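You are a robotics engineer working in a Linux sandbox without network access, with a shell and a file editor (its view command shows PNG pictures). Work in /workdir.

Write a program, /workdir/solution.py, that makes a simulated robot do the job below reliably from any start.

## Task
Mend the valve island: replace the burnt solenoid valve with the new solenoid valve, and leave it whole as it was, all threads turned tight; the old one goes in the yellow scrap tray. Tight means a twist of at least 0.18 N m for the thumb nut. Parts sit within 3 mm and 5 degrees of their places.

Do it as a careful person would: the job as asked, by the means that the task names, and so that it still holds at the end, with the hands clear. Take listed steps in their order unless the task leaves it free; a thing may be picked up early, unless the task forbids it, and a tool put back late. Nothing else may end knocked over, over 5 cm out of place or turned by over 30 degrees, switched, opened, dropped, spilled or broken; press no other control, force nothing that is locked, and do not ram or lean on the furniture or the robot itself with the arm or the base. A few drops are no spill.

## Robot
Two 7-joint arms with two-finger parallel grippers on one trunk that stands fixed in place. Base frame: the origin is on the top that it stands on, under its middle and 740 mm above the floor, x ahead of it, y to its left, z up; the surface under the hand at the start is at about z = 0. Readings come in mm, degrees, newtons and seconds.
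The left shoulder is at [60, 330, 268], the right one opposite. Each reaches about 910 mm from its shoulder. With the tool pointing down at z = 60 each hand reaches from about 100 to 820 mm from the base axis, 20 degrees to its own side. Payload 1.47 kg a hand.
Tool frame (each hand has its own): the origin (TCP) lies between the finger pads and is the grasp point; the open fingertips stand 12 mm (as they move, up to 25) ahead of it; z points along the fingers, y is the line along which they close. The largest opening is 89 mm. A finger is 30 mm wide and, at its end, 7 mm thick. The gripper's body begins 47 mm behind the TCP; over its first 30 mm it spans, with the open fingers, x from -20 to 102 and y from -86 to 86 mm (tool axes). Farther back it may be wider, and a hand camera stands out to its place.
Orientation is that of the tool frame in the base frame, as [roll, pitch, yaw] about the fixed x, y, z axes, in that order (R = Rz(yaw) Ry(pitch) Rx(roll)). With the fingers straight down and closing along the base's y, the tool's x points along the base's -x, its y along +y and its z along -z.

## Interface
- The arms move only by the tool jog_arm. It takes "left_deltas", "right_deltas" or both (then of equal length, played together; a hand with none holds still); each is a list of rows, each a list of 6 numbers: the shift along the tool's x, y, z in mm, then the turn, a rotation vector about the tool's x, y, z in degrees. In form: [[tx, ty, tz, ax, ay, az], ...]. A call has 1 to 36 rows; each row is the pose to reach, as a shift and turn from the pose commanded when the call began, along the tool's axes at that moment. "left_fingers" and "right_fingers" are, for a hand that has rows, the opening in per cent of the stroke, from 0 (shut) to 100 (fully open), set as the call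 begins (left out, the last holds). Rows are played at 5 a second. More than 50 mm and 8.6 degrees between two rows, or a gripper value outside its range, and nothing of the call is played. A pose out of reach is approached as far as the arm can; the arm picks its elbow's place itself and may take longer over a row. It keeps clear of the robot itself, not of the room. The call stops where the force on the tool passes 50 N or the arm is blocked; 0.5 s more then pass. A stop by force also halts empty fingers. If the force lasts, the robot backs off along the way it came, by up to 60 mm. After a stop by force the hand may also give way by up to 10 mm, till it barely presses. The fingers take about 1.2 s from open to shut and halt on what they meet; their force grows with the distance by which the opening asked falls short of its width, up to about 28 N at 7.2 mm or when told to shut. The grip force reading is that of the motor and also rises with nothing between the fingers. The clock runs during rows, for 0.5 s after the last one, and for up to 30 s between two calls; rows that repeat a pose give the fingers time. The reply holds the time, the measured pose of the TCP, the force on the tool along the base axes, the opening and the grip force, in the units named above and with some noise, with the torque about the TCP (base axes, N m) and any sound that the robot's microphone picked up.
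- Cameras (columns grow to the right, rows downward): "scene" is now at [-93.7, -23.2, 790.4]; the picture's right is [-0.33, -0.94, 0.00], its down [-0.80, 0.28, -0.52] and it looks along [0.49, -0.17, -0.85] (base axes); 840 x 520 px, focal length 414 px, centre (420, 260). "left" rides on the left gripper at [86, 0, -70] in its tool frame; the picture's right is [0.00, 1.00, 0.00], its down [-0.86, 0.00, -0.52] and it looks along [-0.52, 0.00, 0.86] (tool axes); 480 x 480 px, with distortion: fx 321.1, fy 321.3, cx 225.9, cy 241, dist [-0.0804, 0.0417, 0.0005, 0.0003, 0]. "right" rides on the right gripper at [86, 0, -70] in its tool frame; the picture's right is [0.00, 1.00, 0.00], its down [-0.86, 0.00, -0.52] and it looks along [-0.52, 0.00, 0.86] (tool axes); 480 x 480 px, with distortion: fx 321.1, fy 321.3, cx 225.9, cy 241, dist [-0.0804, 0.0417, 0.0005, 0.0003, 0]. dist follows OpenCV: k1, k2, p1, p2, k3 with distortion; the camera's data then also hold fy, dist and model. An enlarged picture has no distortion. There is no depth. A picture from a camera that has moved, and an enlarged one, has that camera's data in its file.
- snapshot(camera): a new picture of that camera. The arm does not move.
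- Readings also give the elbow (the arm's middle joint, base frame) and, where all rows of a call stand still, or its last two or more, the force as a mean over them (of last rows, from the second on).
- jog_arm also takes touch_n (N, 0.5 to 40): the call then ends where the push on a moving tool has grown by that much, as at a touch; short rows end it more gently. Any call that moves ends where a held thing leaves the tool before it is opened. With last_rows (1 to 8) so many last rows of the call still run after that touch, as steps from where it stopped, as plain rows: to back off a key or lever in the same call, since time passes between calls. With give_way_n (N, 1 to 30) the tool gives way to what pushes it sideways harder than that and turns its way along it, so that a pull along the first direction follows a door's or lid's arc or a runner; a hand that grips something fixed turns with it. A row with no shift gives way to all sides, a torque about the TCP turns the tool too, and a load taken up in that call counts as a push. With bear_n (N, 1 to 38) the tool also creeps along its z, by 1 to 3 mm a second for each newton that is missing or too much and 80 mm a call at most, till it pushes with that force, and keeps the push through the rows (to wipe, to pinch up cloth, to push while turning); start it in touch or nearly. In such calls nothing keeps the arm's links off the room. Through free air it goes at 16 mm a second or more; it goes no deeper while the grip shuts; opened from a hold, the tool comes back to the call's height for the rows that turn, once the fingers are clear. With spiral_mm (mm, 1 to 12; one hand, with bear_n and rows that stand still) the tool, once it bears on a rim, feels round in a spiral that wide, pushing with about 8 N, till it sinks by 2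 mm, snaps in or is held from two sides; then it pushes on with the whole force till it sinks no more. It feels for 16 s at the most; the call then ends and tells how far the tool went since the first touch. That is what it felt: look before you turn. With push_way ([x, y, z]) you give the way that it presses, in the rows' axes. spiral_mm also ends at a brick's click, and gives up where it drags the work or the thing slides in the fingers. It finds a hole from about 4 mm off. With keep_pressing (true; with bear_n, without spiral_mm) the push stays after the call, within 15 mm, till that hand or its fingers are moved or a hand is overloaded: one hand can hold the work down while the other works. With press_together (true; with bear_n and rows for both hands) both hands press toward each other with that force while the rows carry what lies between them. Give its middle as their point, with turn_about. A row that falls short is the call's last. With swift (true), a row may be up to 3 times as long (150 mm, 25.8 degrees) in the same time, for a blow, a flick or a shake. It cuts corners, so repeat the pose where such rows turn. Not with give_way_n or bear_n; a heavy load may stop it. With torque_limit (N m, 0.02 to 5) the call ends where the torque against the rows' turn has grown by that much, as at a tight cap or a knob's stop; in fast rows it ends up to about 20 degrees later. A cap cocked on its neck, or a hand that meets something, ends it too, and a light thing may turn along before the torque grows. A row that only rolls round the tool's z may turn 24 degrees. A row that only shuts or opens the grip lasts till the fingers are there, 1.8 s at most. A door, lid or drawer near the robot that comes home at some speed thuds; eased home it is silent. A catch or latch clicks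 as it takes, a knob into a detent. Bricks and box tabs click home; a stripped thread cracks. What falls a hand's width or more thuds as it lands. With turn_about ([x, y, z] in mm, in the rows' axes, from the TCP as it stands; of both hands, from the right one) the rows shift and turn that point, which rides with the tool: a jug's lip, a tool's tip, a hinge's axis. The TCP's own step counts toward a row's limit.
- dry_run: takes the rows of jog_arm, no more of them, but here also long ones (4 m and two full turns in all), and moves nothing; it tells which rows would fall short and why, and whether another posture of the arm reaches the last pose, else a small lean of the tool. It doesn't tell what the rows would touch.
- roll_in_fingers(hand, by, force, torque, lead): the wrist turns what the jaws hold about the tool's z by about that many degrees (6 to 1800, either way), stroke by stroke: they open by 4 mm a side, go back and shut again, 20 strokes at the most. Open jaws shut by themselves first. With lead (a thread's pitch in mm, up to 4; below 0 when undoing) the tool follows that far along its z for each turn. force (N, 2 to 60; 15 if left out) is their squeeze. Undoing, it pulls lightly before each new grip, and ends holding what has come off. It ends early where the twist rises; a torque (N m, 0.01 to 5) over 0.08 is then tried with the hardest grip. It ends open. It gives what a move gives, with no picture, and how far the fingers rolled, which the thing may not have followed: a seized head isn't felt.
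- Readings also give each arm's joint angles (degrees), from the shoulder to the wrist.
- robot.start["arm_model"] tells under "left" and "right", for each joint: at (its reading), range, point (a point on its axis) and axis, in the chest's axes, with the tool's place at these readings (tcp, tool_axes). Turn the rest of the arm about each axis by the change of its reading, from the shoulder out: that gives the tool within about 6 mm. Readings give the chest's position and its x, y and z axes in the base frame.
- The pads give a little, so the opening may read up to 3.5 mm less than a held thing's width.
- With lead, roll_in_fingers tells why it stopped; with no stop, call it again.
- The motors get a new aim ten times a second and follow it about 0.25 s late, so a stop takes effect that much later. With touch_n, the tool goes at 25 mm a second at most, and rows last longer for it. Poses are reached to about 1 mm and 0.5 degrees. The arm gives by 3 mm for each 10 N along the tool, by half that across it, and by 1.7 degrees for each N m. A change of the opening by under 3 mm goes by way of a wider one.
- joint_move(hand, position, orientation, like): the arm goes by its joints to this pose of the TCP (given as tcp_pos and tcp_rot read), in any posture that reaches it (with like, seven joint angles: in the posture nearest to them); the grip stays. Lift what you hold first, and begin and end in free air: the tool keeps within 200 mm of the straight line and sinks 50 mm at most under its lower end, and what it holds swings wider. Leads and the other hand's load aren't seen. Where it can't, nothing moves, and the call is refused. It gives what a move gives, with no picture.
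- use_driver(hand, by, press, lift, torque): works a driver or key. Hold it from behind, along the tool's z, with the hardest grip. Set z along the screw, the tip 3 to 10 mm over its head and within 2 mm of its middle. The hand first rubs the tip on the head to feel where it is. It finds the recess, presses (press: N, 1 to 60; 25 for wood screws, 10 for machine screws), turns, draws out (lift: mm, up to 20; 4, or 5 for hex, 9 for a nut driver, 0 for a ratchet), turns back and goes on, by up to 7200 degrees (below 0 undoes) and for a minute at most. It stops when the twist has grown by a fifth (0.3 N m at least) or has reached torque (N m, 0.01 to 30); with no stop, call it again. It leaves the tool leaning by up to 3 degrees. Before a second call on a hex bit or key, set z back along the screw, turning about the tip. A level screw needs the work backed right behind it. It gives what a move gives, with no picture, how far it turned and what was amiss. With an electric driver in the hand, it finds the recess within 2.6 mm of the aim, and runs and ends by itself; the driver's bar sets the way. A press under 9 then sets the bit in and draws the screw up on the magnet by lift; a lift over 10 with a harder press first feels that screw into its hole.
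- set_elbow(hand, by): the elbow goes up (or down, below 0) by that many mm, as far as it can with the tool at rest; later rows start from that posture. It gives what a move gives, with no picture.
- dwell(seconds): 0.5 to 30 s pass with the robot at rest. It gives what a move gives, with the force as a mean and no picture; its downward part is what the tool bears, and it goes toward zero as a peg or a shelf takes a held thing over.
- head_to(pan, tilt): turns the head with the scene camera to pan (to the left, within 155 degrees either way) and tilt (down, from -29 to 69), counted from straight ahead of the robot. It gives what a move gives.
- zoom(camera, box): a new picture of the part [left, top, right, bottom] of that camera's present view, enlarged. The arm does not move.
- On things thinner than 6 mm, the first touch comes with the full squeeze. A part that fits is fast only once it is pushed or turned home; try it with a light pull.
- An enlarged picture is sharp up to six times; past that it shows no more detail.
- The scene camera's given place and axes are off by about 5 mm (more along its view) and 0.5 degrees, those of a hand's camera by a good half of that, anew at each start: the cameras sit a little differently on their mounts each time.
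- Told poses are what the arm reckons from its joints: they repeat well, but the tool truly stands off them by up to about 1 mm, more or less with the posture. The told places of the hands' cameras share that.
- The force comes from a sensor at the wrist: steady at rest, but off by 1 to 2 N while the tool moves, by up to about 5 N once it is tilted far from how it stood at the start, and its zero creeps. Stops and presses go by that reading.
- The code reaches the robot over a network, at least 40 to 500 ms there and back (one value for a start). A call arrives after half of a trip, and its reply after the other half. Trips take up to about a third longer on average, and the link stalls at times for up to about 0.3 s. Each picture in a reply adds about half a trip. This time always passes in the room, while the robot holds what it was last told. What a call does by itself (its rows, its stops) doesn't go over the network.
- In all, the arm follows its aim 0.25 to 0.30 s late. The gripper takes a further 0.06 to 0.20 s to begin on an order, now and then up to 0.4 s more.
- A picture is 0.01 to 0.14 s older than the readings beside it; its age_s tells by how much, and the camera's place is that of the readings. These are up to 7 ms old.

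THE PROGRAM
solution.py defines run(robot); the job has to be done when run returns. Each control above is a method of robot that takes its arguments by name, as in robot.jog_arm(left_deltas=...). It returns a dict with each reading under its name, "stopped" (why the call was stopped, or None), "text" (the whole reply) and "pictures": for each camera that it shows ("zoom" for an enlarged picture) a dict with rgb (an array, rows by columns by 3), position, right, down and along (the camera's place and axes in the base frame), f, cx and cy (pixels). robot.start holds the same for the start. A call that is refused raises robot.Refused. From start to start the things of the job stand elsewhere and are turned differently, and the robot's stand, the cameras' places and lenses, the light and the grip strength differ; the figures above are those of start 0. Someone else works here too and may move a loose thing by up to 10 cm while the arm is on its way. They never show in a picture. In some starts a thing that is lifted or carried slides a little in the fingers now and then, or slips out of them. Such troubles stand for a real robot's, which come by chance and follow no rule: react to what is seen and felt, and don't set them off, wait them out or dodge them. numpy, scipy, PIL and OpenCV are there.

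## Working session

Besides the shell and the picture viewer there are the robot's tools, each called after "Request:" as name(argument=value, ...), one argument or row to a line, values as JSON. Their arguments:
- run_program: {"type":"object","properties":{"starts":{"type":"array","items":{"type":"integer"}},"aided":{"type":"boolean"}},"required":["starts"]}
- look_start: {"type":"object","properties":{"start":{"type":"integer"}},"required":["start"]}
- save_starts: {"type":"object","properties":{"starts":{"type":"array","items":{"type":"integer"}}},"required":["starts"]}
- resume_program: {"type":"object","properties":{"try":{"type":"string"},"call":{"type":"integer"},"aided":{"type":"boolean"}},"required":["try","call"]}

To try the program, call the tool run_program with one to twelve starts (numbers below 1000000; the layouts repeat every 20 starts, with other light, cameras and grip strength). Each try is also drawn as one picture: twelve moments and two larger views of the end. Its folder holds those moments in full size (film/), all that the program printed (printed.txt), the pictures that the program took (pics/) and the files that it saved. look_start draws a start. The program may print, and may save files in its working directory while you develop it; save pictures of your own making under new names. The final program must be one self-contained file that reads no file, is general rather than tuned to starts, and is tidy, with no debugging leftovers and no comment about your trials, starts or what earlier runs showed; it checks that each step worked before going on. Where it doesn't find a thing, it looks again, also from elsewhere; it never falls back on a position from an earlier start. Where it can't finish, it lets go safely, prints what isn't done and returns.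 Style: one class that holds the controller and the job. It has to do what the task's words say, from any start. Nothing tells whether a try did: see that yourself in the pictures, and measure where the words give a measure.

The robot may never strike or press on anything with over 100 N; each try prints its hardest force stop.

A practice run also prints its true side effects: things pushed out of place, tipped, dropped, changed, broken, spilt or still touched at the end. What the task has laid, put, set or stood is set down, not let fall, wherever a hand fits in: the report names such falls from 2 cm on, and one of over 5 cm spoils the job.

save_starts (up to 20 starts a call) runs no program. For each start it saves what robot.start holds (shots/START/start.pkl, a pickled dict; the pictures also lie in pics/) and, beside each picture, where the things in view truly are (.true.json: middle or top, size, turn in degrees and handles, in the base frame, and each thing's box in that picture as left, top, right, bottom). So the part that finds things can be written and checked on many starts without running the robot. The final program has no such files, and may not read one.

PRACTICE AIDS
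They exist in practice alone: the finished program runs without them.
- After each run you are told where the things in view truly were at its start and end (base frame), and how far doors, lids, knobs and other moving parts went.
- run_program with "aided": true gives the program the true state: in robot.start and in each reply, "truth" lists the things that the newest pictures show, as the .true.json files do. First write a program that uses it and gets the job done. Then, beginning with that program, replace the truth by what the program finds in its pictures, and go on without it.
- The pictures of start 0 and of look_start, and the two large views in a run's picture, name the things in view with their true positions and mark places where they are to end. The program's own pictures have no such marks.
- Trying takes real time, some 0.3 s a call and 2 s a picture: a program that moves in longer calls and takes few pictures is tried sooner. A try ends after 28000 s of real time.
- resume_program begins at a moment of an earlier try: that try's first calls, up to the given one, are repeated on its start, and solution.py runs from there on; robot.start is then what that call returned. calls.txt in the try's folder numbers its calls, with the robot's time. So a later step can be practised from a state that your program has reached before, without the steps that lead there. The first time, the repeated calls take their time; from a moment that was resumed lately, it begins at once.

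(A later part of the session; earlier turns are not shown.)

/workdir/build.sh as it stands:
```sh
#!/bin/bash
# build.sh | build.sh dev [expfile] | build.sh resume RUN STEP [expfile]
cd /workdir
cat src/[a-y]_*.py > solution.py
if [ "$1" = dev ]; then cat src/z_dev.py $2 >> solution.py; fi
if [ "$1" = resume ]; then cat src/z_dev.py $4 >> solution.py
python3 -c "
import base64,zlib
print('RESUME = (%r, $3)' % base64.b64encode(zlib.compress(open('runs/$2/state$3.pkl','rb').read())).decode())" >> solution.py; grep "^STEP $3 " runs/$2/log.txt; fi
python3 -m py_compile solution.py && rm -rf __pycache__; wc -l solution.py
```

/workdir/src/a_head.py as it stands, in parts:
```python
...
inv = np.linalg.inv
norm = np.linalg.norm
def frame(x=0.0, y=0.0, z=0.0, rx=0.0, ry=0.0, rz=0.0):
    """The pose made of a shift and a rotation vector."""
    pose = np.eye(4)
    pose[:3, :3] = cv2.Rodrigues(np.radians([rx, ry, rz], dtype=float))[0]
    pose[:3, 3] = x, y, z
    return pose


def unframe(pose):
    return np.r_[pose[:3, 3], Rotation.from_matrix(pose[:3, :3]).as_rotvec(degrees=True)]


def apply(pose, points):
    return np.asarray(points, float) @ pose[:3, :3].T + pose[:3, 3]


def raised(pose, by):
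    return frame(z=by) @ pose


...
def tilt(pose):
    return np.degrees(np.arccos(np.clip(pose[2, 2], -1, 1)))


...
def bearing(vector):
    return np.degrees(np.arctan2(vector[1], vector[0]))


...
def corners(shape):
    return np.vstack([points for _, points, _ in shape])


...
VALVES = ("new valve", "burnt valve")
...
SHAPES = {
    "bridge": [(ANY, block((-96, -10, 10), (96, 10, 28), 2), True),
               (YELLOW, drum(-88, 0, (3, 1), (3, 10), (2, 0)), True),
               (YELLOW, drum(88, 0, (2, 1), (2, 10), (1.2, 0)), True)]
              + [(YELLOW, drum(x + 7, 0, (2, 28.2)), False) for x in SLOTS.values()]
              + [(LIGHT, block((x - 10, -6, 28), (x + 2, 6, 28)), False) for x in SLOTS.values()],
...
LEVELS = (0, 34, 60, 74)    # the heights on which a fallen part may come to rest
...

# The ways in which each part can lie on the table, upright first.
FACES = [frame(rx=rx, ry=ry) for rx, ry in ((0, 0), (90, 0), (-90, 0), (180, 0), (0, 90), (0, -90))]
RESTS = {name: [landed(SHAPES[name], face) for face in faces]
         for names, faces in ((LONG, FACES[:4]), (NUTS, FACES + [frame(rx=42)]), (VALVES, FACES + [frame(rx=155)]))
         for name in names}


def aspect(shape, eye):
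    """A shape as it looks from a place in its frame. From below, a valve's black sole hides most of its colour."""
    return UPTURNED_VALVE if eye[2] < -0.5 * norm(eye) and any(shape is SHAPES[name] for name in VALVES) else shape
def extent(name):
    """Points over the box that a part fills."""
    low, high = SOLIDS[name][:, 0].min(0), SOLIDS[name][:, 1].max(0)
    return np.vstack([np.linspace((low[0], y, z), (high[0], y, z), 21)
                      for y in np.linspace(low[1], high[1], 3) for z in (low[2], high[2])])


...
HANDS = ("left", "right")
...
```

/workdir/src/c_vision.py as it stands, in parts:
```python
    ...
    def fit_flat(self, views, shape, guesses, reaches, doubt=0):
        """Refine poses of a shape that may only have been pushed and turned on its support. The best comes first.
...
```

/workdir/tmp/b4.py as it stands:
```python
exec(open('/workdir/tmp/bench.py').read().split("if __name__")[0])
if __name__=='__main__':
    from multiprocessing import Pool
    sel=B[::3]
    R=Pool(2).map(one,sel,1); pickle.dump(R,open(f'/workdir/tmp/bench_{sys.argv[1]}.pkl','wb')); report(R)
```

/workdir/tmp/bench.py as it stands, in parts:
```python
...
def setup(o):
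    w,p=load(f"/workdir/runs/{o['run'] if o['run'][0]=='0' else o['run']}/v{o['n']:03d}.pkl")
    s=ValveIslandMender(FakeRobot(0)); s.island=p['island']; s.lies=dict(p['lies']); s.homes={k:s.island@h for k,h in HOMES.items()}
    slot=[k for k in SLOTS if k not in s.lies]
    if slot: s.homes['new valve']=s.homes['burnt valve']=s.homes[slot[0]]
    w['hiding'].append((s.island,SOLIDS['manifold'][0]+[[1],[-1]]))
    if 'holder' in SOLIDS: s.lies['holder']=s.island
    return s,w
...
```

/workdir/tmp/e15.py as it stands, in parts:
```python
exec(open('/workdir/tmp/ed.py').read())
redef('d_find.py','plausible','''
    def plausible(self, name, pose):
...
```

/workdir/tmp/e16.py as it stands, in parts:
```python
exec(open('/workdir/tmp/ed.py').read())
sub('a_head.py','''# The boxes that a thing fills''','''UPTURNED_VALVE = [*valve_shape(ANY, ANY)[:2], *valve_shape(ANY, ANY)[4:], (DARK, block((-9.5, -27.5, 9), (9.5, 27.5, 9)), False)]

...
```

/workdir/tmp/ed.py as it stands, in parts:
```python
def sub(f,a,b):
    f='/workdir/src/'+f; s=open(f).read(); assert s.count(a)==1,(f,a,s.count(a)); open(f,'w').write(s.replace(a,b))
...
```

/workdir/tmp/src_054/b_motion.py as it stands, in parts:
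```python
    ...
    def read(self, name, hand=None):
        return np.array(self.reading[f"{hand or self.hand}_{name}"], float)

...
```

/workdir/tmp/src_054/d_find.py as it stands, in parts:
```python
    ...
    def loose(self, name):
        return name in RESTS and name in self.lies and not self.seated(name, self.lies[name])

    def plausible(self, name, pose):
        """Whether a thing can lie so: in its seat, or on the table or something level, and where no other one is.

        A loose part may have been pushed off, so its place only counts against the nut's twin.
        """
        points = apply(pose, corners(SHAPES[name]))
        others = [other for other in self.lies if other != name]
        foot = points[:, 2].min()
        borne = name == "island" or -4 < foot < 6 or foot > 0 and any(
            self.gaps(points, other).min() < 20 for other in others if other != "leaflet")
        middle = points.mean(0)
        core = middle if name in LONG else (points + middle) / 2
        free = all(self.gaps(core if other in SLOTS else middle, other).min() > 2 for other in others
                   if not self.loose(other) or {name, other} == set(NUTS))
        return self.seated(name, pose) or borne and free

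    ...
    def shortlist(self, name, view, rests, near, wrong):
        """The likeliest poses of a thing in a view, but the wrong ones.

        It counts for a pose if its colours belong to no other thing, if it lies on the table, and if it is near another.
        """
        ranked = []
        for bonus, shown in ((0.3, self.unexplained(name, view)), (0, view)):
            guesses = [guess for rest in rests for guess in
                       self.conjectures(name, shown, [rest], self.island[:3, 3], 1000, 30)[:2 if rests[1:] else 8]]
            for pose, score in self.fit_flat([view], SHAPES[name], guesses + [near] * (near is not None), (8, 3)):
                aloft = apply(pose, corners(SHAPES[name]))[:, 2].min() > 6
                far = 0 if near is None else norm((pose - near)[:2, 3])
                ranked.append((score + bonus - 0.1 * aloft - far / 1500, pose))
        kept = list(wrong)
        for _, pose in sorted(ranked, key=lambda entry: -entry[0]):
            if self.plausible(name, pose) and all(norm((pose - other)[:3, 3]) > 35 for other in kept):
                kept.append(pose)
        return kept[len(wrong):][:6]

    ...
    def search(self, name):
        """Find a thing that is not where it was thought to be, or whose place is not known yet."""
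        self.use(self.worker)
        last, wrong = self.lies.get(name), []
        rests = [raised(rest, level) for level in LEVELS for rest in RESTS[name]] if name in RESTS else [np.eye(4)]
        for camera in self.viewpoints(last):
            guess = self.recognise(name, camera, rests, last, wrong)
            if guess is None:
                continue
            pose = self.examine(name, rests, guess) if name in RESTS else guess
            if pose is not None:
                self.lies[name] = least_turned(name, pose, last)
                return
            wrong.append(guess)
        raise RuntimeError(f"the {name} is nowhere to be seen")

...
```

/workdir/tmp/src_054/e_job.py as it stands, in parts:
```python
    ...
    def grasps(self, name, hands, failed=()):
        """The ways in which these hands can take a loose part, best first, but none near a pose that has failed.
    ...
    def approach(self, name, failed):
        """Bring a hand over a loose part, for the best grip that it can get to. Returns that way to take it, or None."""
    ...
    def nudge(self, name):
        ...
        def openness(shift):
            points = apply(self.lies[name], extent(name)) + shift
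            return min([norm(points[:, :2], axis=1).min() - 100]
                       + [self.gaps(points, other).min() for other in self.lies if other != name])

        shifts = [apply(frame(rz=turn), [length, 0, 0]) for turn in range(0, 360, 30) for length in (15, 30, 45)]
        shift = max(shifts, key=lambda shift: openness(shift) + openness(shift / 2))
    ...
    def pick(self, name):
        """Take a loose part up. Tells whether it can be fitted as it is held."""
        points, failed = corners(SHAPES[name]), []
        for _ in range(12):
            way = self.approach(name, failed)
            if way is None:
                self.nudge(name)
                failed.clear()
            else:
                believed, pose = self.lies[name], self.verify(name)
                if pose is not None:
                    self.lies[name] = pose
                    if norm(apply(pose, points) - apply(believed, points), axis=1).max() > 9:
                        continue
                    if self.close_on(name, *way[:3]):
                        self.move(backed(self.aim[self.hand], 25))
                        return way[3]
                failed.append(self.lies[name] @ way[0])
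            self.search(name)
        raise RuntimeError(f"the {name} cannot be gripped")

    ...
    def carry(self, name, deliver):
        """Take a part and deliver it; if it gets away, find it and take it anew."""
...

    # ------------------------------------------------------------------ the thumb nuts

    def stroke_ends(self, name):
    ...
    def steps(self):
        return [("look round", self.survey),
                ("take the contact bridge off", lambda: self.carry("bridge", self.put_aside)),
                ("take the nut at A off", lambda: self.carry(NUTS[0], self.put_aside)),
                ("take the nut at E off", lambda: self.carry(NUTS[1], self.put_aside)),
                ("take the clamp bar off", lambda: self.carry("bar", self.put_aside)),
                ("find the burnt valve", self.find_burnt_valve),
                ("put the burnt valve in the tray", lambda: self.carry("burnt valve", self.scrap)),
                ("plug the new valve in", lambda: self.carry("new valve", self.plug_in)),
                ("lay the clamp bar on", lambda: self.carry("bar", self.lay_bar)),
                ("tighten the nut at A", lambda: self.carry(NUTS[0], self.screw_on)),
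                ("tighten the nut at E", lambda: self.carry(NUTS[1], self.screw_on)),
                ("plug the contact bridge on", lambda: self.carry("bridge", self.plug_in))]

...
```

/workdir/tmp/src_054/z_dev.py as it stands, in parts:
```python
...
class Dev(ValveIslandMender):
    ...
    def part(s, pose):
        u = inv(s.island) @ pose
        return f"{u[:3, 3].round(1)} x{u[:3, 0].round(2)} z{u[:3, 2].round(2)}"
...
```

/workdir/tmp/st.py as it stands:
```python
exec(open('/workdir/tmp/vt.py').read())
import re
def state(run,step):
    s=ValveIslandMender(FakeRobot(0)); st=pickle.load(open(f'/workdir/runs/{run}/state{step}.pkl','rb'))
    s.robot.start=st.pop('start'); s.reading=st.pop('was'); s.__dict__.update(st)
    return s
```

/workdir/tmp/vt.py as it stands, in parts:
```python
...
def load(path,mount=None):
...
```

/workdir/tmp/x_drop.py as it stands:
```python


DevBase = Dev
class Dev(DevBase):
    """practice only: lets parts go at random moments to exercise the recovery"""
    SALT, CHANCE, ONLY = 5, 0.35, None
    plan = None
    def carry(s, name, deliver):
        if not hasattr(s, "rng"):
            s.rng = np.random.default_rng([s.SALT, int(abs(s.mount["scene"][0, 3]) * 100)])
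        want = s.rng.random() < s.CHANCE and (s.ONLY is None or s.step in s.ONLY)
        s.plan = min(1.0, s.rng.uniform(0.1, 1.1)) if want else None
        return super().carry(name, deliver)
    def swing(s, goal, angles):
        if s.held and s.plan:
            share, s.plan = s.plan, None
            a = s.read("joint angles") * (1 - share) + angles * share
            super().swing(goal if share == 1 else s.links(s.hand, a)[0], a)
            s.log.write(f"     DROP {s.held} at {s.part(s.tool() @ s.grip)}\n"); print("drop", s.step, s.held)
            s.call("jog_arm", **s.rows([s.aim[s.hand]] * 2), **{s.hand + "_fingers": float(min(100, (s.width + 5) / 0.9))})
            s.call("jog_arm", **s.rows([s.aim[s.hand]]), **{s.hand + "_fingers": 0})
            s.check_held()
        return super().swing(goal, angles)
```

```bash
cd /workdir; cat tmp/ed.py; cat > tmp/e17.py <<'EOF'
exec(open('/workdir/tmp/ed.py').read())
sub('src/e_job.py', '''            return min([norm(points[:, :2], axis=1).min() - 100]
                       + [self.gaps(points, other).min() for other in self.lies if other != name])
''', '''            gaps = np.min([norm(points[:, :2], axis=1) - 100]
                          + [self.gaps(points, other) for other in self.lies if other != name], axis=0)
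            return 3 * gaps.min() + gaps.mean()
''')
sub('src/e_job.py', '''    # ------------------------------------------------------------------ the thumb nuts
''', '''    def discard(self):
        """Put the burnt valve in the tray. If it slips into the tray and cannot be taken up again, it stays there."""
        try:
            self.carry("burnt valve", self.scrap)
        except RuntimeError as trouble:
            place = (inv(self.lies["tray"]) @ self.lies.get("burnt valve", self.island))[:2, 3]
            if self.held or np.abs(place).max() > 55:
                raise
            print(f"The burnt valve slipped over the tray and is left as it fell: {trouble}.")

    # ------------------------------------------------------------------ the thumb nuts
''')
sub('src/e_job.py', '''lambda: self.carry("burnt valve", self.scrap)),''', '''self.discard),''')
EOF
python3 tmp/e17.py; ./build.sh; cat > tmp/t51.py <<'EOF'
exec(open('/workdir/tmp/st.py').read())
s=state('054_start518',4)
I=s.island
s.lies['bar']=I@frame(80,-48,0)
s.lies['bridge']=I@frame(68.8,-79.8,0, rz=bearing((inv(I)@s.lies['bridge'])[:3,0]))
print({k:np.round(unframe(inv(I)@v)).tolist() for k,v in s.lies.items()})
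name='bar'
def openness(shift):
    points = apply(s.lies[name], extent(name)) + shift
    gaps = np.min([norm(points[:, :2], axis=1) - 100]
                  + [s.gaps(points, other) for other in s.lies if other != name], axis=0)
    return 3 * gaps.min() + gaps.mean()
for it in range(3):
    print('grasp', next(iter(s.grasps(name,HANDS)),None) is not None)
    shifts = [apply(frame(rz=turn), [length, 0, 0]) for turn in range(0, 360, 15) for length in (15, 30, 45)]
    shift = max(shifts, key=lambda shift: openness(shift) + openness(shift / 2))
    print(shift@I[:3,:3])
    s.lies[name]=frame(*shift)@s.lies[name]
EOF
python3 tmp/t51.py; cat tmp/b4_up.txt | tail -30
```

```text
def sub(f,a,b):
    f='/workdir/src/'+f; s=open(f).read(); assert s.count(a)==1,(f,a,s.count(a)); open(f,'w').write(s.replace(a,b))
def redef(f,name,new):
    import re
    f='/workdir/src/'+f; s=open(f).read()
    m=re.search(r'^(    @staticmethod\n)?    def '+name+r'\(.*?(?=^    def |^    @|^    # ---|^def |\Z)',s,re.S|re.M); assert m,name
    open(f,'w').write(s[:m.start()]+(new.strip('\n')+'\n\n' if new else '')+s[m.end():])
1551 solution.py
{'manifold': [0.0, 0.0, 0.0, 0.0, 0.0, 0.0], 'holder': [0.0, 0.0, 0.0, 0.0, 0.0, 0.0], 'bar': [80.0, -48.0, 0.0, 0.0, 0.0, 0.0], 'valve A': [-64.0, 12.0, 25.0, 0.0, 0.0, 0.0], 'valve B': [-32.0, 12.0, 25.0, 0.0, 0.0, 0.0], 'valve C': [0.0, 12.0, 25.0, 0.0, 0.0, 0.0], 'valve D': [32.0, 12.0, 25.0, 0.0, 0.0, 0.0], 'valve E': [64.0, 12.0, 25.0, 0.0, 0.0, 0.0], 'leaflet': [-12.0, 178.0, 0.0, -27.0, 1.0, -6.0], 'new valve': [-359.0, 108.0, 0.0, 0.0, 0.0, -69.0], 'tray': [294.0, 18.0, 0.0, 0.0, 0.0, 179.0], 'bridge': [69.0, -80.0, 0.0, 0.0, 0.0, 0.0], 'nut at A': [-121.0, -79.0, 0.0, -0.0, -0.0, -135.0], 'nut at E': [472.0, 125.0, 0.0, 0.0, 0.0, 0.0]}
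grasp False
[-15.   0.   0.]
grasp False
[15. -0.  0.]
grasp False
[-15.   0.   0.]Traceback (most recent call last):
  File "/workdir/tmp/e17.py", line 2, in <module>
    sub('src/e_job.py', '''            return min([norm(points[:, :2], axis=1).min() - 100]
    ~~~^^^^^^^^^^^^^^^^^^^^^^^^^^^^^^^^^^^^^^^^^^^^^^^^^^^^^^^^^^^^^^^^^^^^^^^^^^^^^^^^^^^^
                           + [self.gaps(points, other).min() for other in self.lies if other != name])
                           ^^^^^^^^^^^^^^^^^^^^^^^^^^^^^^^^^^^^^^^^^^^^^^^^^^^^^^^^^^^^^^^^^^^^^^^^^^^
    ...<2 lines>...
                return 3 * gaps.min() + gaps.mean()
                ^^^^^^^^^^^^^^^^^^^^^^^^^^^^^^^^^^^
    ''')
    ^^^^
  File "<string>", line 2, in sub
FileNotFoundError: [Errno 2] No such file or directory: '/workdir/src/src/e_job.py'
```

```bash
cd /workdir; sed -i "s#'src/e_job.py'#'e_job.py'#" tmp/e17.py; cat >> tmp/e17.py <<'EOF'
sub('e_job.py', '''        points, failed = corners(SHAPES[name]), []
        for _ in range(12):
            way = self.approach(name, failed)
            if way is None:
                self.nudge(name)
''', '''        points, failed = corners(SHAPES[name]), []
        for attempt in range(12):
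            way = self.approach(name, failed)
            if way is None:
                for other in self.neighbours(name) if attempt else []:
                    self.nudge(other)
                    self.search(other)
                self.nudge(name)
''')
sub('e_job.py', '''        points = apply(self.lies[name], extent(name))
        for other in RESTS:
            if other != name and self.loose(other) and self.gaps(points, other).min() < 20:
                self.search(other)
''', '''        for other in self.neighbours(name):
            self.search(other)
''')
sub('d_find.py', '''    def plausible(self, name, pose):
''', '''    def neighbours(self, name):
        """The loose parts that lie close beside a part."""
        points = apply(self.lies[name], extent(name))
        return [other for other in RESTS if other != name and self.loose(other) and self.gaps(points, other).min() < 20]

    def plausible(self, name, pose):
''')
EOF
python3 tmp/e17.py; ./build.sh; cat > tmp/t51.py <<'EOF'
exec(open('/workdir/tmp/st.py').read())
s=state('054_start518',4)
I=s.island
s.lies['bar']=I@frame(80,-48,0)
s.lies['bridge']=I@frame(68.8,-79.8,0, rz=bearing((inv(I)@s.lies['bridge'])[:3,0]))
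def nudge(name):
    def openness(shift):
        points = apply(s.lies[name], extent(name)) + shift
        gaps = np.min([norm(points[:, :2], axis=1) - 100]
                      + [s.gaps(points, other) for other in s.lies if other != name], axis=0)
        return 3 * gaps.min() + gaps.mean()
    shifts = [apply(frame(rz=turn), [length, 0, 0]) for turn in range(0, 360, 30) for length in (15, 30, 45)]
    shift = max(shifts, key=lambda shift: openness(shift) + openness(shift / 2))
    print(name, shift@I[:3,:3])
    s.lies[name]=frame(*shift)@s.lies[name]
for it in range(3):
    g=next(iter(s.grasps('bar',HANDS)),None) is not None
    print('grasp', g)
    if g: break
    for o in s.neighbours('bar') if it else []: nudge(o)
    nudge('bar')
EOF
python3 tmp/t51.py; cat tmp/b4_up.txt | tail -30
```

```text
1568 solution.py
grasp False
bar [-14.49   3.89   0.  ]
grasp False
bridge [ 11.64 -43.47   0.  ]
bar [ -7.77 -28.98   0.  ]
grasp True
```

```bash
cd /workdir; for i in $(seq 1 56); do pgrep -f tmp/b4.py >/dev/null || break; sleep 10; done; cat tmp/b4_up.txt | tail -50; ./build.sh dev tmp/x_drop.py
```

```text
bridge       n23 [(0, 21), (9, 2)] t 16.7
bar          n18 [(0, 18)] t 2.6
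nut          n37 [(0, 37)] t 3.8
new valve    n20 [(0, 18), (1, 1), (9, 1)] t 7.2
burnt valve  n18 [(0, 13), (1, 2), (2, 1), (9, 2)] t 4.9
1724 solution.py
```

```bash
cd /workdir; cat tmp/b4.py; ls tmp/b4*; 
```

```text
exec(open('/workdir/tmp/bench.py').read().split("if __name__")[0])
if __name__=='__main__':
    from multiprocessing import Pool
    sel=B[::3]
    R=Pool(2).map(one,sel,1); pickle.dump(R,open(f'/workdir/tmp/bench_{sys.argv[1]}.pkl','wb')); report(R)
tmp/b4.py
tmp/b4_up.txt
```

```bash
cd /workdir; cat tmp/bench.py; ls -t tmp/bench_*.pkl | head
```

```text
# bench.py TAG : rank of the first good guess in each recorded search view
import os; os.environ['OMP_NUM_THREADS']=os.environ['OPENBLAS_NUM_THREADS']='1'
exec(open('/workdir/tmp/st.py').read())
cv2.setNumThreads(1)
B=pickle.load(open('/workdir/tmp/bench.pkl','rb'))
def setup(o):
    w,p=load(f"/workdir/runs/{o['run'] if o['run'][0]=='0' else o['run']}/v{o['n']:03d}.pkl")
    s=ValveIslandMender(FakeRobot(0)); s.island=p['island']; s.lies=dict(p['lies']); s.homes={k:s.island@h for k,h in HOMES.items()}
    slot=[k for k in SLOTS if k not in s.lies]
    if slot: s.homes['new valve']=s.homes['burnt valve']=s.homes[slot[0]]
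    w['hiding'].append((s.island,SOLIDS['manifold'][0]+[[1],[-1]]))
    if 'holder' in SOLIDS: s.lies['holder']=s.island
    return s,w
def middle(name,g):
    c=corners(SHAPES[name]); return apply(g,(c.min(0)+c.max(0))/2)
def one(o):
    s,w=setup(o); name=o['name']; near=s.lies.get(name); t=time.process_time()
    rests=[raised(r,l) for l in LEVELS for r in RESTS[name]]
    if hasattr(s,'shortlist'): G=s.shortlist(name,w,rests,near,[])
    else:
        gs=s.conjectures(name,w,rests,s.island[:3,3],1000,60)
        gs.sort(key=lambda g:norm((g-near)[:2,3])+1000*s.explained(name,w,g)); G=[]
        for g in gs:
            if len(G)<6 and all(norm((g-x)[:3,3])>35 for x in G): G.append(g)
    e=[norm((middle(name,g)-o['truth']['centre'])[:2]) for g in G]
    px=s.project(w,apply(inv(w['camera']),o['truth']['centre']))
    return dict(o,e=e,t=time.process_time()-t,inpic=bool(s.in_picture(w,px)))
def report(R):
    import collections
    for name in ('bridge','bar','nut','new valve','burnt valve'):
        r=[x for x in R if x['name'].startswith(name) and x['inpic']]
        rank=[next((i for i,e in enumerate(x['e']) if e<25),9) for x in r]
        print(f"{name:12} n{len(r)}",sorted(collections.Counter(rank).items()),'t %.1f'%np.mean([x['t'] for x in r] or [0]))
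if __name__=='__main__':
    from multiprocessing import Pool
    sel=[o for o in B if len(sys.argv)<3 or o['name'].startswith(tuple(sys.argv[2:]))]
    R=Pool(2).map(one,sel,1); pickle.dump(R,open(f'/workdir/tmp/bench_{sys.argv[1]}.pkl','wb')); report(R)
tmp/bench_up.pkl
tmp/bench_post.pkl
tmp/bench_pre.pkl
tmp/bench_c1.pkl
tmp/bench_old.pkl
```

```bash
cd /workdir; cat > tmp/t52.py <<'EOF'
exec(open('/workdir/tmp/bench.py').read().split("if __name__")[0])
A=pickle.load(open('tmp/bench_post.pkl','rb')); U=pickle.load(open('tmp/bench_up.pkl','rb'))
rk=lambda x: next((i for i,e in enumerate(x['e']) if e<25),9)
for a,u in zip(A,U):
    if rk(a)!=rk(u) and a['inpic']:
        print(a['run'],a['n'],a['name'],rk(a),rk(u),np.round(a['e']),np.round(u['e']))
        s,w=setup(a); name=a['name']
        rests=[raised(r,l) for l in LEVELS for r in RESTS[name]]
        for g in s.shortlist(name,w,rests,s.lies.get(name),[]):
            print('    ',np.round((inv(s.island)@g)[:3,3]),round(tilt(g)), round(s.fit_flat([w],SHAPES[name],[g],(3,))[0][1],2))
EOF
python3 tmp/t52.py
```

```text
026_start1 179 burnt valve 0 2 [  1.  13. 189.  11.   3.  16.] [157. 146.   1.  13. 189.  11.]
     [176.  10.  41.] 155 0.49
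     [187.   6.  75.] 155 0.43
     [ 133. -138.   -0.] 0 0.37
     [ 118. -170.   10.] 90 0.38
     [222.  28.   0.] 0 0.22
     [ 152. -163.   28.] 90 0.31
026_start12 173 burnt valve 1 9 [117.   7.  18.  10.   7.   4.] [142. 117. 117. 171. 204. 241.]
     [319. -67.  49.] 180 0.37
     [299. -47.  83.] 180 0.39
     [151.  39.   0.] 0 0.09
     [ 95.  51. 123.] 180 0.55
     [61. 61. 49.] 180 0.38
     [ 25.  49. 109.] 180 0.48
026_start12 238 burnt valve 2 9 [107. 412.  24. 412.  20. 390.] [106.  62.  99. 107. 412. 283.]
     [181.  20.  41.] 155 0.33
     [217.  26.  49.] 180 0.3
     [194.  12.  75.] 155 0.43
     [162.  38.   0.] 0 0.18
     [ -76. -121.   28.] 90 0.35
     [-7. 56. 75.] 155 0.63
033_start128 156 burnt valve 0 1 [  3.  13. 230. 260. 250. 265.] [ 42.   4. 230. 365. 425. 260.]
     [ 386. -146.   49.] 180 0.5
     [ 418. -155.   10.] 90 0.38
     [299.  22.   0.] 0 0.03
     [122.  43. 123.] 180 0.5
     [68. 58. 41.] 155 0.44
     [ 160. -109.    0.] 0 0.35
033_start128 232 new valve 0 1 [  9.   1.  14. 138.   8. 108.] [38.  1. 14. 88. 18. 58.]
     [-60. 161.  49.] 180 0.45
     [-48. 125.   0.] 0 0.33
     [-23. 127.  28.] 90 0.35
     [-27.  39. 109.] 180 0.71
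     [-66. 128.  83.] 180 0.39
     [-23.  68.  75.] 155 0.65
```

```bash
cd /workdir; cat > tmp/e18.py <<'EOF'
exec(open('/workdir/tmp/ed.py').read())
sub('a_head.py', '''         for name in names}

''', '''         for name in names}
FALLEN = {name: [raised(rest, level) for level in LEVELS for rest in rests
                 if level == 0 or name not in VALVES or tilt(rest) < 120] for name, rests in RESTS.items()}

''')
sub('a_head.py', '''# The ways in which each part can lie on the table, upright first.
''', '''# The ways in which each part can lie on the table, upright first, and those in which it may lie after a fall.
''')
sub('d_find.py', '''        last, wrong = self.lies.get(name), []
        rests = [raised(rest, level) for level in LEVELS for rest in RESTS[name]] if name in RESTS else [np.eye(4)]
''', '''        last, wrong, rests = self.lies.get(name), [], FALLEN.get(name, [np.eye(4)])
''')
EOF
python3 tmp/e18.py; ./build.sh; sed -i 's/rests=\[raised(r,l) for l in LEVELS for r in RESTS\[name\]\]/rests=FALLEN[name]/' tmp/bench.py tmp/t52.py; python3 tmp/t52.py; cat tmp/t50.py | head -40
```

```text
1569 solution.py
026_start1 179 burnt valve 0 2 [  1.  13. 189.  11.   3.  16.] [157. 146.   1.  13. 189.  11.]
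     [176.  10.  41.] 155 0.49
     [ 133. -138.   -0.] 0 0.37
     [ 118. -170.   10.] 90 0.38
     [222.  28.   0.] 0 0.22
     [ 152. -163.   28.] 90 0.31
     [64. 60. 41.] 155 0.51
026_start12 173 burnt valve 1 9 [117.   7.  18.  10.   7.   4.] [142. 117. 117. 171. 204. 241.]
     [319. -67.  49.] 180 0.37
     [151.  39.   0.] 0 0.09
     [61. 61. 49.] 180 0.38
     [27. 57. 41.] 155 0.42
     [256.  85.  28.] 90 0.33
     [280.  75.   0.] 0 0.32
026_start12 238 burnt valve 2 9 [107. 412.  24. 412.  20. 390.] [106.  62.  99. 107. 412. 283.]
     [181.  20.  41.] 155 0.33
     [217.  26.  49.] 180 0.3
     [162.  38.   0.] 0 0.18
     [ -76. -121.   28.] 90 0.35
     [ -53. -121.   62.] 90 0.34
     [239.  80.  10.] 90 0.42
033_start128 156 burnt valve 0 1 [  3.  13. 230. 260. 250. 265.] [ 42.   4. 230. 365. 425. 260.]
     [ 386. -146.   49.] 180 0.5
     [ 418. -155.   10.] 90 0.38
     [299.  22.   0.] 0 0.03
     [68. 58. 41.] 155 0.44
     [ 160. -109.    0.] 0 0.35
     [176. -92.  34.] 0 0.33
033_start128 232 new valve 0 1 [  9.   1.  14. 138.   8. 108.] [38.  1. 14. 88. 18. 58.]
     [-60. 161.  49.] 180 0.45
     [-48. 125.   0.] 0 0.33
     [-23. 127.  28.] 90 0.35
     [-52.  63.  49.] 180 0.49
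     [47. 26. 60.] 0 0.55
     [12. 61. 41.] 155 0.42
exec(open('/workdir/tmp/bench3.py').read().split("def one3")[0])
name='burnt valve'; rests=[raised(r,l) for l in LEVELS for r in RESTS[name]]
def setup2(run,n):
    s,w=setup(dict(run=run,n=n)); p=pickle.load(open(f"/workdir/runs/{run}/v{n:03d}.pkl",'rb'))
    w['hiding']+=[(s.lies['tray'],b+[[1],[-1]]) for b in SOLIDS['tray'][1:]]
    T=[t for t in p['truth'] or [] if t['name']==TRUE[name] and 'centre' in t]
    return s,w,T[0] if T else None
def wide(a):
    s,w,T=setup2(*a)
    if T is None: return a,None
    G=s.shortlist(name,w,rests,s.lies.get(name),[])
    return a,[(round(norm(middle(name,g)-T['centre'])),round(tilt(g))) for g in G]
def close(a):
    run,ns=a; ws=[]
    for n in ns: s,w,T=setup2(run,n); ws.append(w)
    g=frame(*T['centre']*np.array([1,1,0])+[15,10,0])
    pose,score=s.identify(name,ws,rests,g,1.0 if len(ns)>1 else 1.2)
    cv2.imwrite(f'/workdir/tmp/u{ns[0]}.png',draw(ws[-1],SHAPES[name],pose,'%.2f'%score))
    return a,(middle(name,pose)-T['centre']).round(1),round(tilt(pose)),round(score,2)
if __name__=='__main__':
    from multiprocessing import Pool
    W=[]
    for r in ('054_start513','054_start519','054_start523'):
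        L=open(f'/workdir/runs/{r}/log.txt').read().split('DROP burnt')[1]
        W+=[(r,int(n)) for n in re.findall(r'#(\d+) \S*recognise/look \w+ \[0, 0, (?:480, 480|840, 520)\]',L)[:4]]
    P=Pool(2)
    for r in P.imap(close,[('054_start513',[168]),('054_start519',[155]),('054_start523',[155]),('054_start523',[157,159,161])]): print(r,flush=True)
    for r in P.imap(wide,W): print(r,flush=True)
    sheet([cv2.imread(f'/workdir/tmp/u{n}.png') for n in (168,155,157)],3,.8)
```

```bash
cd /workdir; sed -i 's/return kept\[len(wrong):\]\[:6\]/return kept[len(wrong):][:9 if name in VALVES else 6]/' src/d_find.py; ./build.sh; python3 tmp/t52.py | grep -A9 026_start12 | head -24; python3 tmp/t50.py; ./build.sh dev tmp/x_drop.py
```

```text
1569 solution.py
026_start12 173 burnt valve 1 9 [117.   7.  18.  10.   7.   4.] [142. 117. 117. 171. 204. 241.]
     [319. -67.  49.] 180 0.37
     [151.  39.   0.] 0 0.09
     [61. 61. 49.] 180 0.38
     [27. 57. 41.] 155 0.42
     [256.  85.  28.] 90 0.33
     [280.  75.   0.] 0 0.32
     [263.  48.  62.] 90 0.38
     [284.  51.  28.] 90 0.34
     [245.  84.  62.] 90 0.36
026_start12 238 burnt valve 2 9 [107. 412.  24. 412.  20. 390.] [106.  62.  99. 107. 412. 283.]
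     [181.  20.  41.] 155 0.33
     [217.  26.  49.] 180 0.3
     [162.  38.   0.] 0 0.18
     [ -76. -121.   28.] 90 0.35
     [ -53. -121.   62.] 90 0.34
     [239.  80.  10.] 90 0.42
     [-100. -126.    0.] 0 0.25
     [249.  96.  44.] 90 0.47
     [ 69. -39.  41.] 155 0.3
(('054_start513', [168]), array([-0.7,  0.8, -1.1]), 155, np.float64(0.74))
(('054_start519', [155]), array([10.5, -3.6, 35.4]), 171, np.float64(0.41))
(('054_start523', [155]), array([-0.7,  0.1, -1.1]), 155, np.float64(0.78))
(('054_start523', [157, 159, 161]), array([-0.4, -0. , -1.1]), 155, np.float64(0.74))
(('054_start513', 151), [(2, 155), (39, 155), (107, 0), (202, 155), (207, 180), (80, 90), (182, 180), (91, 90), (162, 90)])
(('054_start513', 159), [(2, 155), (36, 155), (106, 0), (80, 90), (94, 90), (80, 0), (90, 90)])
(('054_start513', 166), [(1, 155), (35, 155), (110, 0), (175, 180), (22, 90), (37, 90), (23, 0)])
(('054_start513', 171), [(110, 0), (275, 180), (253, 155), (324, 155), (295, 155), (271, 180), (482, 180)])
(('054_start519', 153), [(248, 155), (118, 155), (93, 0), (6, 155), (284, 155), (30, 155), (269, 180), (242, 155), (269, 180)])
(('054_start519', 161), [(231, 180), (118, 155), (6, 155), (96, 0), (20, 0), (32, 155)])
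(('054_start519', 168), [(118, 155), (92, 0), (6, 155), (36, 180), (24, 0), (246, 180)])
(('054_start519', 173), [(395, 180), (431, 155), (416, 180), (398, 155), (284, 90), (298, 155), (282, 0), (341, 155), (662, 180)])
(('054_start523', 154), [(2, 155), (17, 90), (215, 180), (45, 180), (113, 0), (24, 90), (150, 155), (163, 155), (51, 90)])
(('054_start523', 163), [(2, 155), (22, 0), (107, 0), (47, 155), (137, 90), (38, 90), (150, 155), (139, 90)])
(('054_start523', 173), [(10, 155), (20, 0), (51, 180), (219, 180), (107, 0), (172, 155), (165, 180), (142, 90), (199, 155)])
(('054_start523', 181), [(21, 0), (19, 90), (109, 0), (288, 180), (262, 155), (306, 180), (332, 90), (333, 0), (345, 0)])
1725 solution.py
```

Request:
run_program(
  starts=[513,523,518,519],
  aided=true,
)

```text
start 513: the program ran to its end; ended at 1803 s after 696 calls; force stops 0; side effects: none; picture: runs/055_start513/film.png
truly, at the start (base frame, mm): clamp bar middle [345.0, -178.0, 69.0], turned -45.0 degrees; solenoid valve middle [308.0, -125.0, 50.0], turned -45.0 degrees; solenoid valve middle [331.0, -147.0, 50.0], turned -45.0 degrees; solenoid valve middle [354.0, -170.0, 50.0], turned -45.0 degrees; new solenoid valve middle [245.0, -219.0, 25.0], turned 150.0 degrees; solenoid valve middle [399.0, -215.0, 50.0], turned -45.0 degrees; thumb nut middle [266.0, -99.0, 72.0], turned -45.0 degrees; thumb nut middle [424.0, -257.0, 72.0], turned -45.0 degrees; contact bridge middle [366.0, -158.0, 78.0], turned -45.0 degrees; burnt solenoid valve middle [376.0, -192.0, 50.0], turned -45.0 degrees; yellow scrap tray top [573.0, -375.0, 4.0], turned -45.0 degrees; leaflet middle [463.0, 75.0, 133.0], turned -49.0 degrees; scrap tray middle [573.0, -375.0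, 15.0], turned -45.0 degrees; valve holder middle [170.0, 28.0, 8.0], turned -45.0 degrees
truly, at the end (base frame, mm): clamp bar middle [345.0, -177.0, 69.0], turned -45.0 degrees; solenoid valve middle [308.0, -125.0, 50.0], turned -45.0 degrees; solenoid valve middle [331.0, -147.0, 50.0], turned -45.0 degrees; solenoid valve middle [354.0, -170.0, 50.0], turned -45.0 degrees; new solenoid valve middle [376.0, -192.0, 50.0], turned -45.0 degrees; solenoid valve middle [399.0, -215.0, 50.0], turned -45.0 degrees; thumb nut middle [266.0, -99.0, 72.0], turned -7.0 degrees; thumb nut middle [424.0, -257.0, 72.0], turned 27.0 degrees; contact bridge middle [366.0, -158.0, 78.0], turned -45.0 degrees; burnt solenoid valve middle [573.0, -374.0, 29.0], turned 135.0 degrees; yellow scrap tray top [573.0, -375.0, 4.0], turned -45.0 degrees; leaflet middle [463.0, 75.0, 133.0], turned -49.0 degrees; valve holder middle [170.0, 28.0, 8.0], turned -45.0 degrees; scrap tray middle [573.0, -375.0, 15.0], turned -45.0 degrees
drop 2 nut at A
The nut at A slipped out of the fingers.
The nut at A slipped out of the fingers.
The nut at A slipped out of the fingers.
drop 4 bar
The bar slipped out of the fingers.
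drop 8 bar
The bar slipped out of the fingers.
drop 9 nut at A
The nut at A slipped out of the fingers.

start 523: the program ran to its end; ended at 1493 s after 564 calls; force stops 1, the hardest at 50 N; side effects: none; picture: runs/055_start523/film.png
truly, at the start (base frame, mm): clamp bar middle [345.0, -108.0, 69.0], turned -45.0 degrees; solenoid valve middle [308.0, -54.0, 50.0], turned -45.0 degrees; solenoid valve middle [331.0, -76.0, 50.0], turned -45.0 degrees; solenoid valve middle [354.0, -99.0, 50.0], turned -45.0 degrees; new solenoid valve middle [266.0, -138.0, 25.0], turned -43.0 degrees; solenoid valve middle [399.0, -144.0, 50.0], turned -45.0 degrees; thumb nut middle [266.0, -28.0, 72.0], turned -45.0 degrees; thumb nut middle [424.0, -187.0, 72.0], turned -45.0 degrees; contact bridge middle [366.0, -87.0, 78.0], turned -45.0 degrees; burnt solenoid valve middle [376.0, -122.0, 50.0], turned -45.0 degrees; yellow scrap tray top [573.0, -304.0, 4.0], turned -45.0 degrees; leaflet middle [593.0, 10.0, 133.0], turned -43.0 degrees; scrap tray middle [573.0, -304.0, 15.0], turned -45.0 degrees; valve holder middle [170.0, 99.0, 8.0], turned -45.0 degrees
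truly, at the end (base frame, mm): clamp bar middle [346.0, -107.0, 69.0], turned -45.0 degrees; solenoid valve middle [308.0, -54.0, 50.0], turned -45.0 degrees; solenoid valve middle [331.0, -76.0, 50.0], turned -45.0 degrees; solenoid valve middle [354.0, -99.0, 50.0], turned -45.0 degrees; new solenoid valve middle [376.0, -122.0, 50.0], turned -45.0 degrees; solenoid valve middle [399.0, -144.0, 50.0], turned -45.0 degrees; thumb nut middle [266.0, -28.0, 72.0], turned -51.0 degrees; thumb nut middle [424.0, -187.0, 72.0], turned 163.0 degrees; contact bridge middle [366.0, -87.0, 78.0], turned -45.0 degrees; burnt solenoid valve middle [574.0, -305.0, 29.0], turned -45.0 degrees; yellow scrap tray top [573.0, -305.0, 4.0], turned -45.0 degrees; leaflet middle [593.0, 10.0, 133.0], turned -43.0 degrees; valve holder middle [170.0, 99.0, 8.0], turned -45.0 degrees; scrap tray middle [573.0, -305.0, 15.0], turned -45.0 degrees
drop 8 bar
The bar slipped out of the fingers.
drop 9 nut at A
The nut at A slipped out of the fingers.
The hand met something on its way.
The nut at A slipped out of the fingers.
drop 10 nut at E
The nut at E slipped out of the fingers.
The bridge slipped out of the fingers.

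start 518: the program ran to its end; ended at 1249 s after 558 calls; force stops 0; side effects: none; picture: runs/055_start518/film.png
truly, at the start (base frame, mm): clamp bar middle [310.0, -143.0, 69.0], turned -45.0 degrees; solenoid valve middle [273.0, -89.0, 50.0], turned -45.0 degrees; solenoid valve middle [296.0, -112.0, 50.0], turned -45.0 degrees; solenoid valve middle [318.0, -134.0, 50.0], turned -45.0 degrees; new solenoid valve middle [128.0, 185.0, 25.0], turned -113.0 degrees; solenoid valve middle [363.0, -180.0, 50.0], turned -45.0 degrees; thumb nut middle [231.0, -64.0, 72.0], turned -45.0 degrees; thumb nut middle [389.0, -222.0, 72.0], turned -45.0 degrees; contact bridge middle [330.0, -122.0, 78.0], turned -45.0 degrees; burnt solenoid valve middle [341.0, -157.0, 50.0], turned -45.0 degrees; yellow scrap tray top [537.0, -340.0, 4.0], turned -45.0 degrees; leaflet middle [498.0, 52.0, 133.0], turned -50.0 degrees; scrap tray middle [537.0, -340.0, 15.0], turned -45.0 degrees; valve holder middle [134.0, 64.0, 8.0], turned -45.0 degrees
truly, at the end (base frame, mm): clamp bar middle [310.0, -142.0, 69.0], turned -45.0 degrees; solenoid valve middle [273.0, -89.0, 50.0], turned -45.0 degrees; solenoid valve middle [296.0, -112.0, 50.0], turned -45.0 degrees; solenoid valve middle [318.0, -134.0, 50.0], turned -45.0 degrees; new solenoid valve middle [341.0, -157.0, 50.0], turned -45.0 degrees; solenoid valve middle [363.0, -180.0, 50.0], turned -45.0 degrees; thumb nut middle [231.0, -64.0, 72.0], turned -177.0 degrees; thumb nut middle [389.0, -222.0, 72.0], turned -106.0 degrees; contact bridge middle [330.0, -123.0, 79.0], turned -45.0 degrees; burnt solenoid valve middle [537.0, -339.0, 29.0], turned 135.0 degrees; yellow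 scrap tray top [537.0, -340.0, 4.0], turned -45.0 degrees; leaflet middle [498.0, 52.0, 133.0], turned -50.0 degrees; valve holder middle [134.0, 64.0, 8.0], turned -45.0 degrees; scrap tray middle [537.0, -340.0, 15.0], turned -45.0 degrees
drop 3 nut at E
The nut at E slipped out of the fingers.
drop 4 bar
The bar slipped out of the fingers.
drop 9 nut at A
The nut at A slipped out of the fingers.

start 519: the program ran to its end; ended at 1050 s after 443 calls; force stops 0; side effects: none; picture: runs/055_start519/film.png
truly, at the start (base frame, mm): clamp bar middle [345.0, -178.0, 69.0], turned -45.0 degrees; solenoid valve middle [308.0, -125.0, 50.0], turned -45.0 degrees; solenoid valve middle [331.0, -147.0, 50.0], turned -45.0 degrees; solenoid valve middle [354.0, -170.0, 50.0], turned -45.0 degrees; new solenoid valve middle [273.0, 162.0, 25.0], turned 56.0 degrees; solenoid valve middle [399.0, -215.0, 50.0], turned -45.0 degrees; thumb nut middle [266.0, -99.0, 72.0], turned -45.0 degrees; thumb nut middle [424.0, -257.0, 72.0], turned -45.0 degrees; contact bridge middle [366.0, -158.0, 78.0], turned -45.0 degrees; burnt solenoid valve middle [376.0, -192.0, 50.0], turned -45.0 degrees; yellow scrap tray top [573.0, -375.0, 4.0], turned -45.0 degrees; leaflet middle [597.0, -60.0, 133.0], turned -50.0 degrees; scrap tray middle [573.0, -375.0, 15.0], turned -45.0 degrees; valve holder middle [170.0, 28.0, 8.0], turned -45.0 degrees
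truly, at the end (base frame, mm): clamp bar middle [345.0, -178.0, 69.0], turned -45.0 degrees; solenoid valve middle [308.0, -125.0, 50.0], turned -45.0 degrees; solenoid valve middle [331.0, -147.0, 50.0], turned -45.0 degrees; solenoid valve middle [354.0, -170.0, 50.0], turned -45.0 degrees; new solenoid valve middle [376.0, -192.0, 50.0], turned -45.0 degrees; solenoid valve middle [399.0, -215.0, 50.0], turned -45.0 degrees; thumb nut middle [266.0, -99.0, 72.0], turned -59.0 degrees; thumb nut middle [424.0, -257.0, 72.0], turned 20.0 degrees; contact bridge middle [366.0, -158.0, 78.0], turned -45.0 degrees; burnt solenoid valve middle [573.0, -375.0, 29.0], turned 135.0 degrees; yellow scrap tray top [573.0, -375.0, 4.0], turned -45.0 degrees; leaflet middle [597.0, -60.0, 133.0], turned -50.0 degrees; valve holder middle [170.0, 28.0, 8.0], turned -45.0 degrees; scrap tray middle [573.0, -375.0, 15.0], turned -45.0 degrees
drop 4 bar
The bar slipped out of the fingers.
The new valve slipped out of the fingers.
```

```bash
cd /workdir; cp -r src tmp/src_055; ./build.sh; awk 'length>124{print FILENAME": "FNR": "length": "$0}' src/[a-e]_*.py; python3 -m pyflakes solution.py 2>/dev/null; grep -n "DROP\|FAILED" runs/055_*/log.txt | cut -c1-150; grep -n -B6 -A6 "STOP.*50\|met something" runs/055_start523/log.txt | cut -c1-200 | head -50
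```

```text
1569 solution.py
src/a_head.py: 150: 129: UPTURNED_VALVE = [*valve_shape(ANY, ANY)[:2], *valve_shape(ANY, ANY)[4:], (DARK, block((-9.5, -27.5, 9), (9.5, 27.5, 9)), False)]
src/a_head.py: 158: 126: SOLIDS["manifold"] = np.array([((-130, -26, 0), (130, 54, 34)), ((-150, -16, 0), (150, 44, 4)), ((-69, 54, 0), (69, 112, 26)),
src/c_vision.py: 229: 125:                         score += weight * np.tanh(norm(np.median(value[:, :2] - value[:, 2:], axis=2), axis=2) / 0.6).mean(1)
src/d_find.py: 235: 125:         """Views of the island from several sides, all turned so far, and those in which it was found with its pose there."""
src/d_find.py: 272: 125:         x, score = self.fit(views, SHAPES["island"], lambda x, view: model(x + rough, view), spread, (4, 2.5, 1.5, 0.8, 0.8))
src/d_find.py: 316: 129:             row = self.fit_pose([view], SHAPES["valve row"], self.island, self.island, (1, 1, 0, 0, 0, 0), (4, 2.5, 1.5, 0.8))[0]
src/d_find.py: 317: 126:             blue = np.median(self.sample(view, self.project(view, apply(inv(view["camera"]) @ row, tops)))[..., BLUE], axis=1)
src/e_job.py: 6: 125:         """The tool's pose in a part's frame for its usual grip: turned about the upright, and leaning with the camera up."""
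src/e_job.py: 41: 127:                 most = min(10, self.spare_depth(pose @ hold, width), self.spare_depth(rest @ hold, width) + 5 * (name in LONG))
src/e_job.py: 184: 126:         before, after = (apply(inv(self.mount[self.hand]) @ pose, corners(SHAPES[self.held])) for pose in (self.seems, seems))
src/e_job.py: 221: 133:         return max(RESTS[self.held], key=lambda rest: min(self.spare_depth(rest @ inv(self.grip), self.width), -4) - tilt(rest) / 90)
src/e_job.py: 248: 128:                     and any(self.room_to_grip(self.worker, pose @ hold, width + 14, name) > 18 for _, hold, width, _ in holds)):
runs/055_start513/log.txt:106:     DROP nut at A at [-145.4    5.8   94.6] x[-0.89 -0.46 -0.02] z[-0.01 -0.02  1.  ]
runs/055_start513/log.txt:379:     DROP bar at [ 28.1 -22.4  90.7] x[ 1.  0. -0.] z[0. 0. 1.]
runs/055_start513/log.txt:549:     DROP bar at [ 13.  -26.4  91.5] x[ 1.   -0.03 -0.  ] z[ 0. -0.  1.]
runs/055_start513/log.txt:679:     DROP nut at A at [299.2 -99.6  76.1] x[ 0.98  0.22 -0.  ] z[ 0.01 -0.01  1.  ]
runs/055_start518/log.txt:148:     DROP nut at E at [175.2 -23.6  75.3] x[0.8  0.6  0.01] z[-0.01  0.    1.  ]
runs/055_start518/log.txt:485:     DROP bar at [ 137.9 -149.6   60.7] x[ 1. -0.  0.] z[0. 0. 1.]
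runs/055_start518/log.txt:604:     DROP nut at A at [-172.     2.7   88.9] x[-0.98 -0.21  0.  ] z[0. 0. 1.]
runs/055_start519/log.txt:173:     DROP bar at [ 71.1 -94.5  62.6] x[1. 0. 0.] z[-0. -0.  1.]
runs/055_start523/log.txt:254:     DROP bar at [ 26.  -25.   88.2] x[1. 0. 0.] z[-0. -0.  1.]
runs/055_start523/log.txt:385:     DROP nut at A at [-111.5    0.2   95.7] x[-0.55 -0.83  0.  ] z[ 0. -0.  1.]
runs/055_start523/log.txt:501:     DROP nut at E at [153.1   8.   92.3] x[ 0.22  0.98 -0.  ] z[ 0.01 -0.    1.  ]
477-#340 t837 screw_on/stroke r {'torque_limit': 0.1, 'fingers': 0} [-111.6   -0.1   96.7] h-147.2 t0.1 F[ 0.1 -0.2  0.2] Tz-0.15 op23.9 stops so far: 1, the hardest at 50 N | STOP5 torque  yaw [-35.0
478-#341 t839 screw_on/stroke/wind_back r {'fingers': 36.22} [-112.5    0.    97.4] h-122.6 t0.1 F[ 0.6 -0.2 -0.1] Tz-0.01 op32.4 stops so far: 1, the hardest at 50 N
479-#342 t844 screw_on/stroke r {'torque_limit': 0.25, 'fingers': 0} [-112.3   -0.2   97.4] h-153.0 t0.2 F[-0.   0.3  0. ] Tz-0.18 op23.9 stops so far: 1, the hardest at 50 N | STOP14 torque  yaw [-41
480-#343 t846 screw_on/stroke/wind_back r {'fingers': 36.22} [-112.3   -0.1   96.9] h-122.5 t0.2 F[0.5 0.2 0.2] Tz-0.01 op32.4 stops so far: 1, the hardest at 50 N
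481-#344 t852 screw_on/stroke r {'torque_limit': 0.45, 'fingers': 0} [-112.2   -0.2   96.9] h-163.3 t0.1 F[0.7 0.1 0.3] Tz0.02 op24.5 stops so far: 1, the hardest at 50 N | STOP17 torque  yaw [-49.0] 
482-#345 t854 screw_on/stroke/wind_back r {'fingers': 36.22} [-111.6   -0.1   96.9] h-123.0 t0.1 F[ 0.5 -0.1  0. ] Tz-0.02 op32.4 stops so far: 1, the hardest at 50 N
483:#346 t860 screw_on/stroke r {'torque_limit': 0.45, 'fingers': 0} [-111.9   -0.1   96.8] h-164.8 t0.1 F[ 0.6  0.4 -0.4] Tz0.03 op24.5 stops so far: 1, the hardest at 50 N | STOP18 torque  yaw [-50.
484-#347 t862 screw_on/stroke/wind_back r {'fingers': 36.22} [-111.7    0.    97.2] h-123.2 t0.1 F[0.7 0.3 0. ] Tz-0.01 op32.4 stops so far: 1, the hardest at 50 N
485-#348 t868 screw_on/stroke r {'torque_limit': 0.45, 'fingers': 0} [-112.5   -0.1   97.1] h-165.9 t0.2 F[ 0.6  0.4 -0.1] Tz0.05 op24.5 stops so far: 1, the hardest at 50 N | STOP19 torque  yaw [-51.
486-#349 t869 screw_on/wind_back r {'fingers': 36.22} [-111.8   -0.4  124.4] h-165.9 t0.2 F[ 0.6 -0.1 -0.2] Tz-0.02 op32.4 stops so far: 1, the hardest at 50 N
487-STEP 10 after call 349
488-#350 t874 pick/approach/reach/swing r  [190.1   9.8 114.7] h0.1 t0.1 F[ 0.4  0.1 -0.2] Tz-0.02 op32.4 stops so far: 1, the hardest at 50 N
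489-#351 t875 pick/approach/reach/move r  [189.8   9.6  83. ] h0.2 t0.1 F[ 0.3  0.  -0.1] Tz-0.01 op32.4 stops so far: 1, the hardest at 50 N
```

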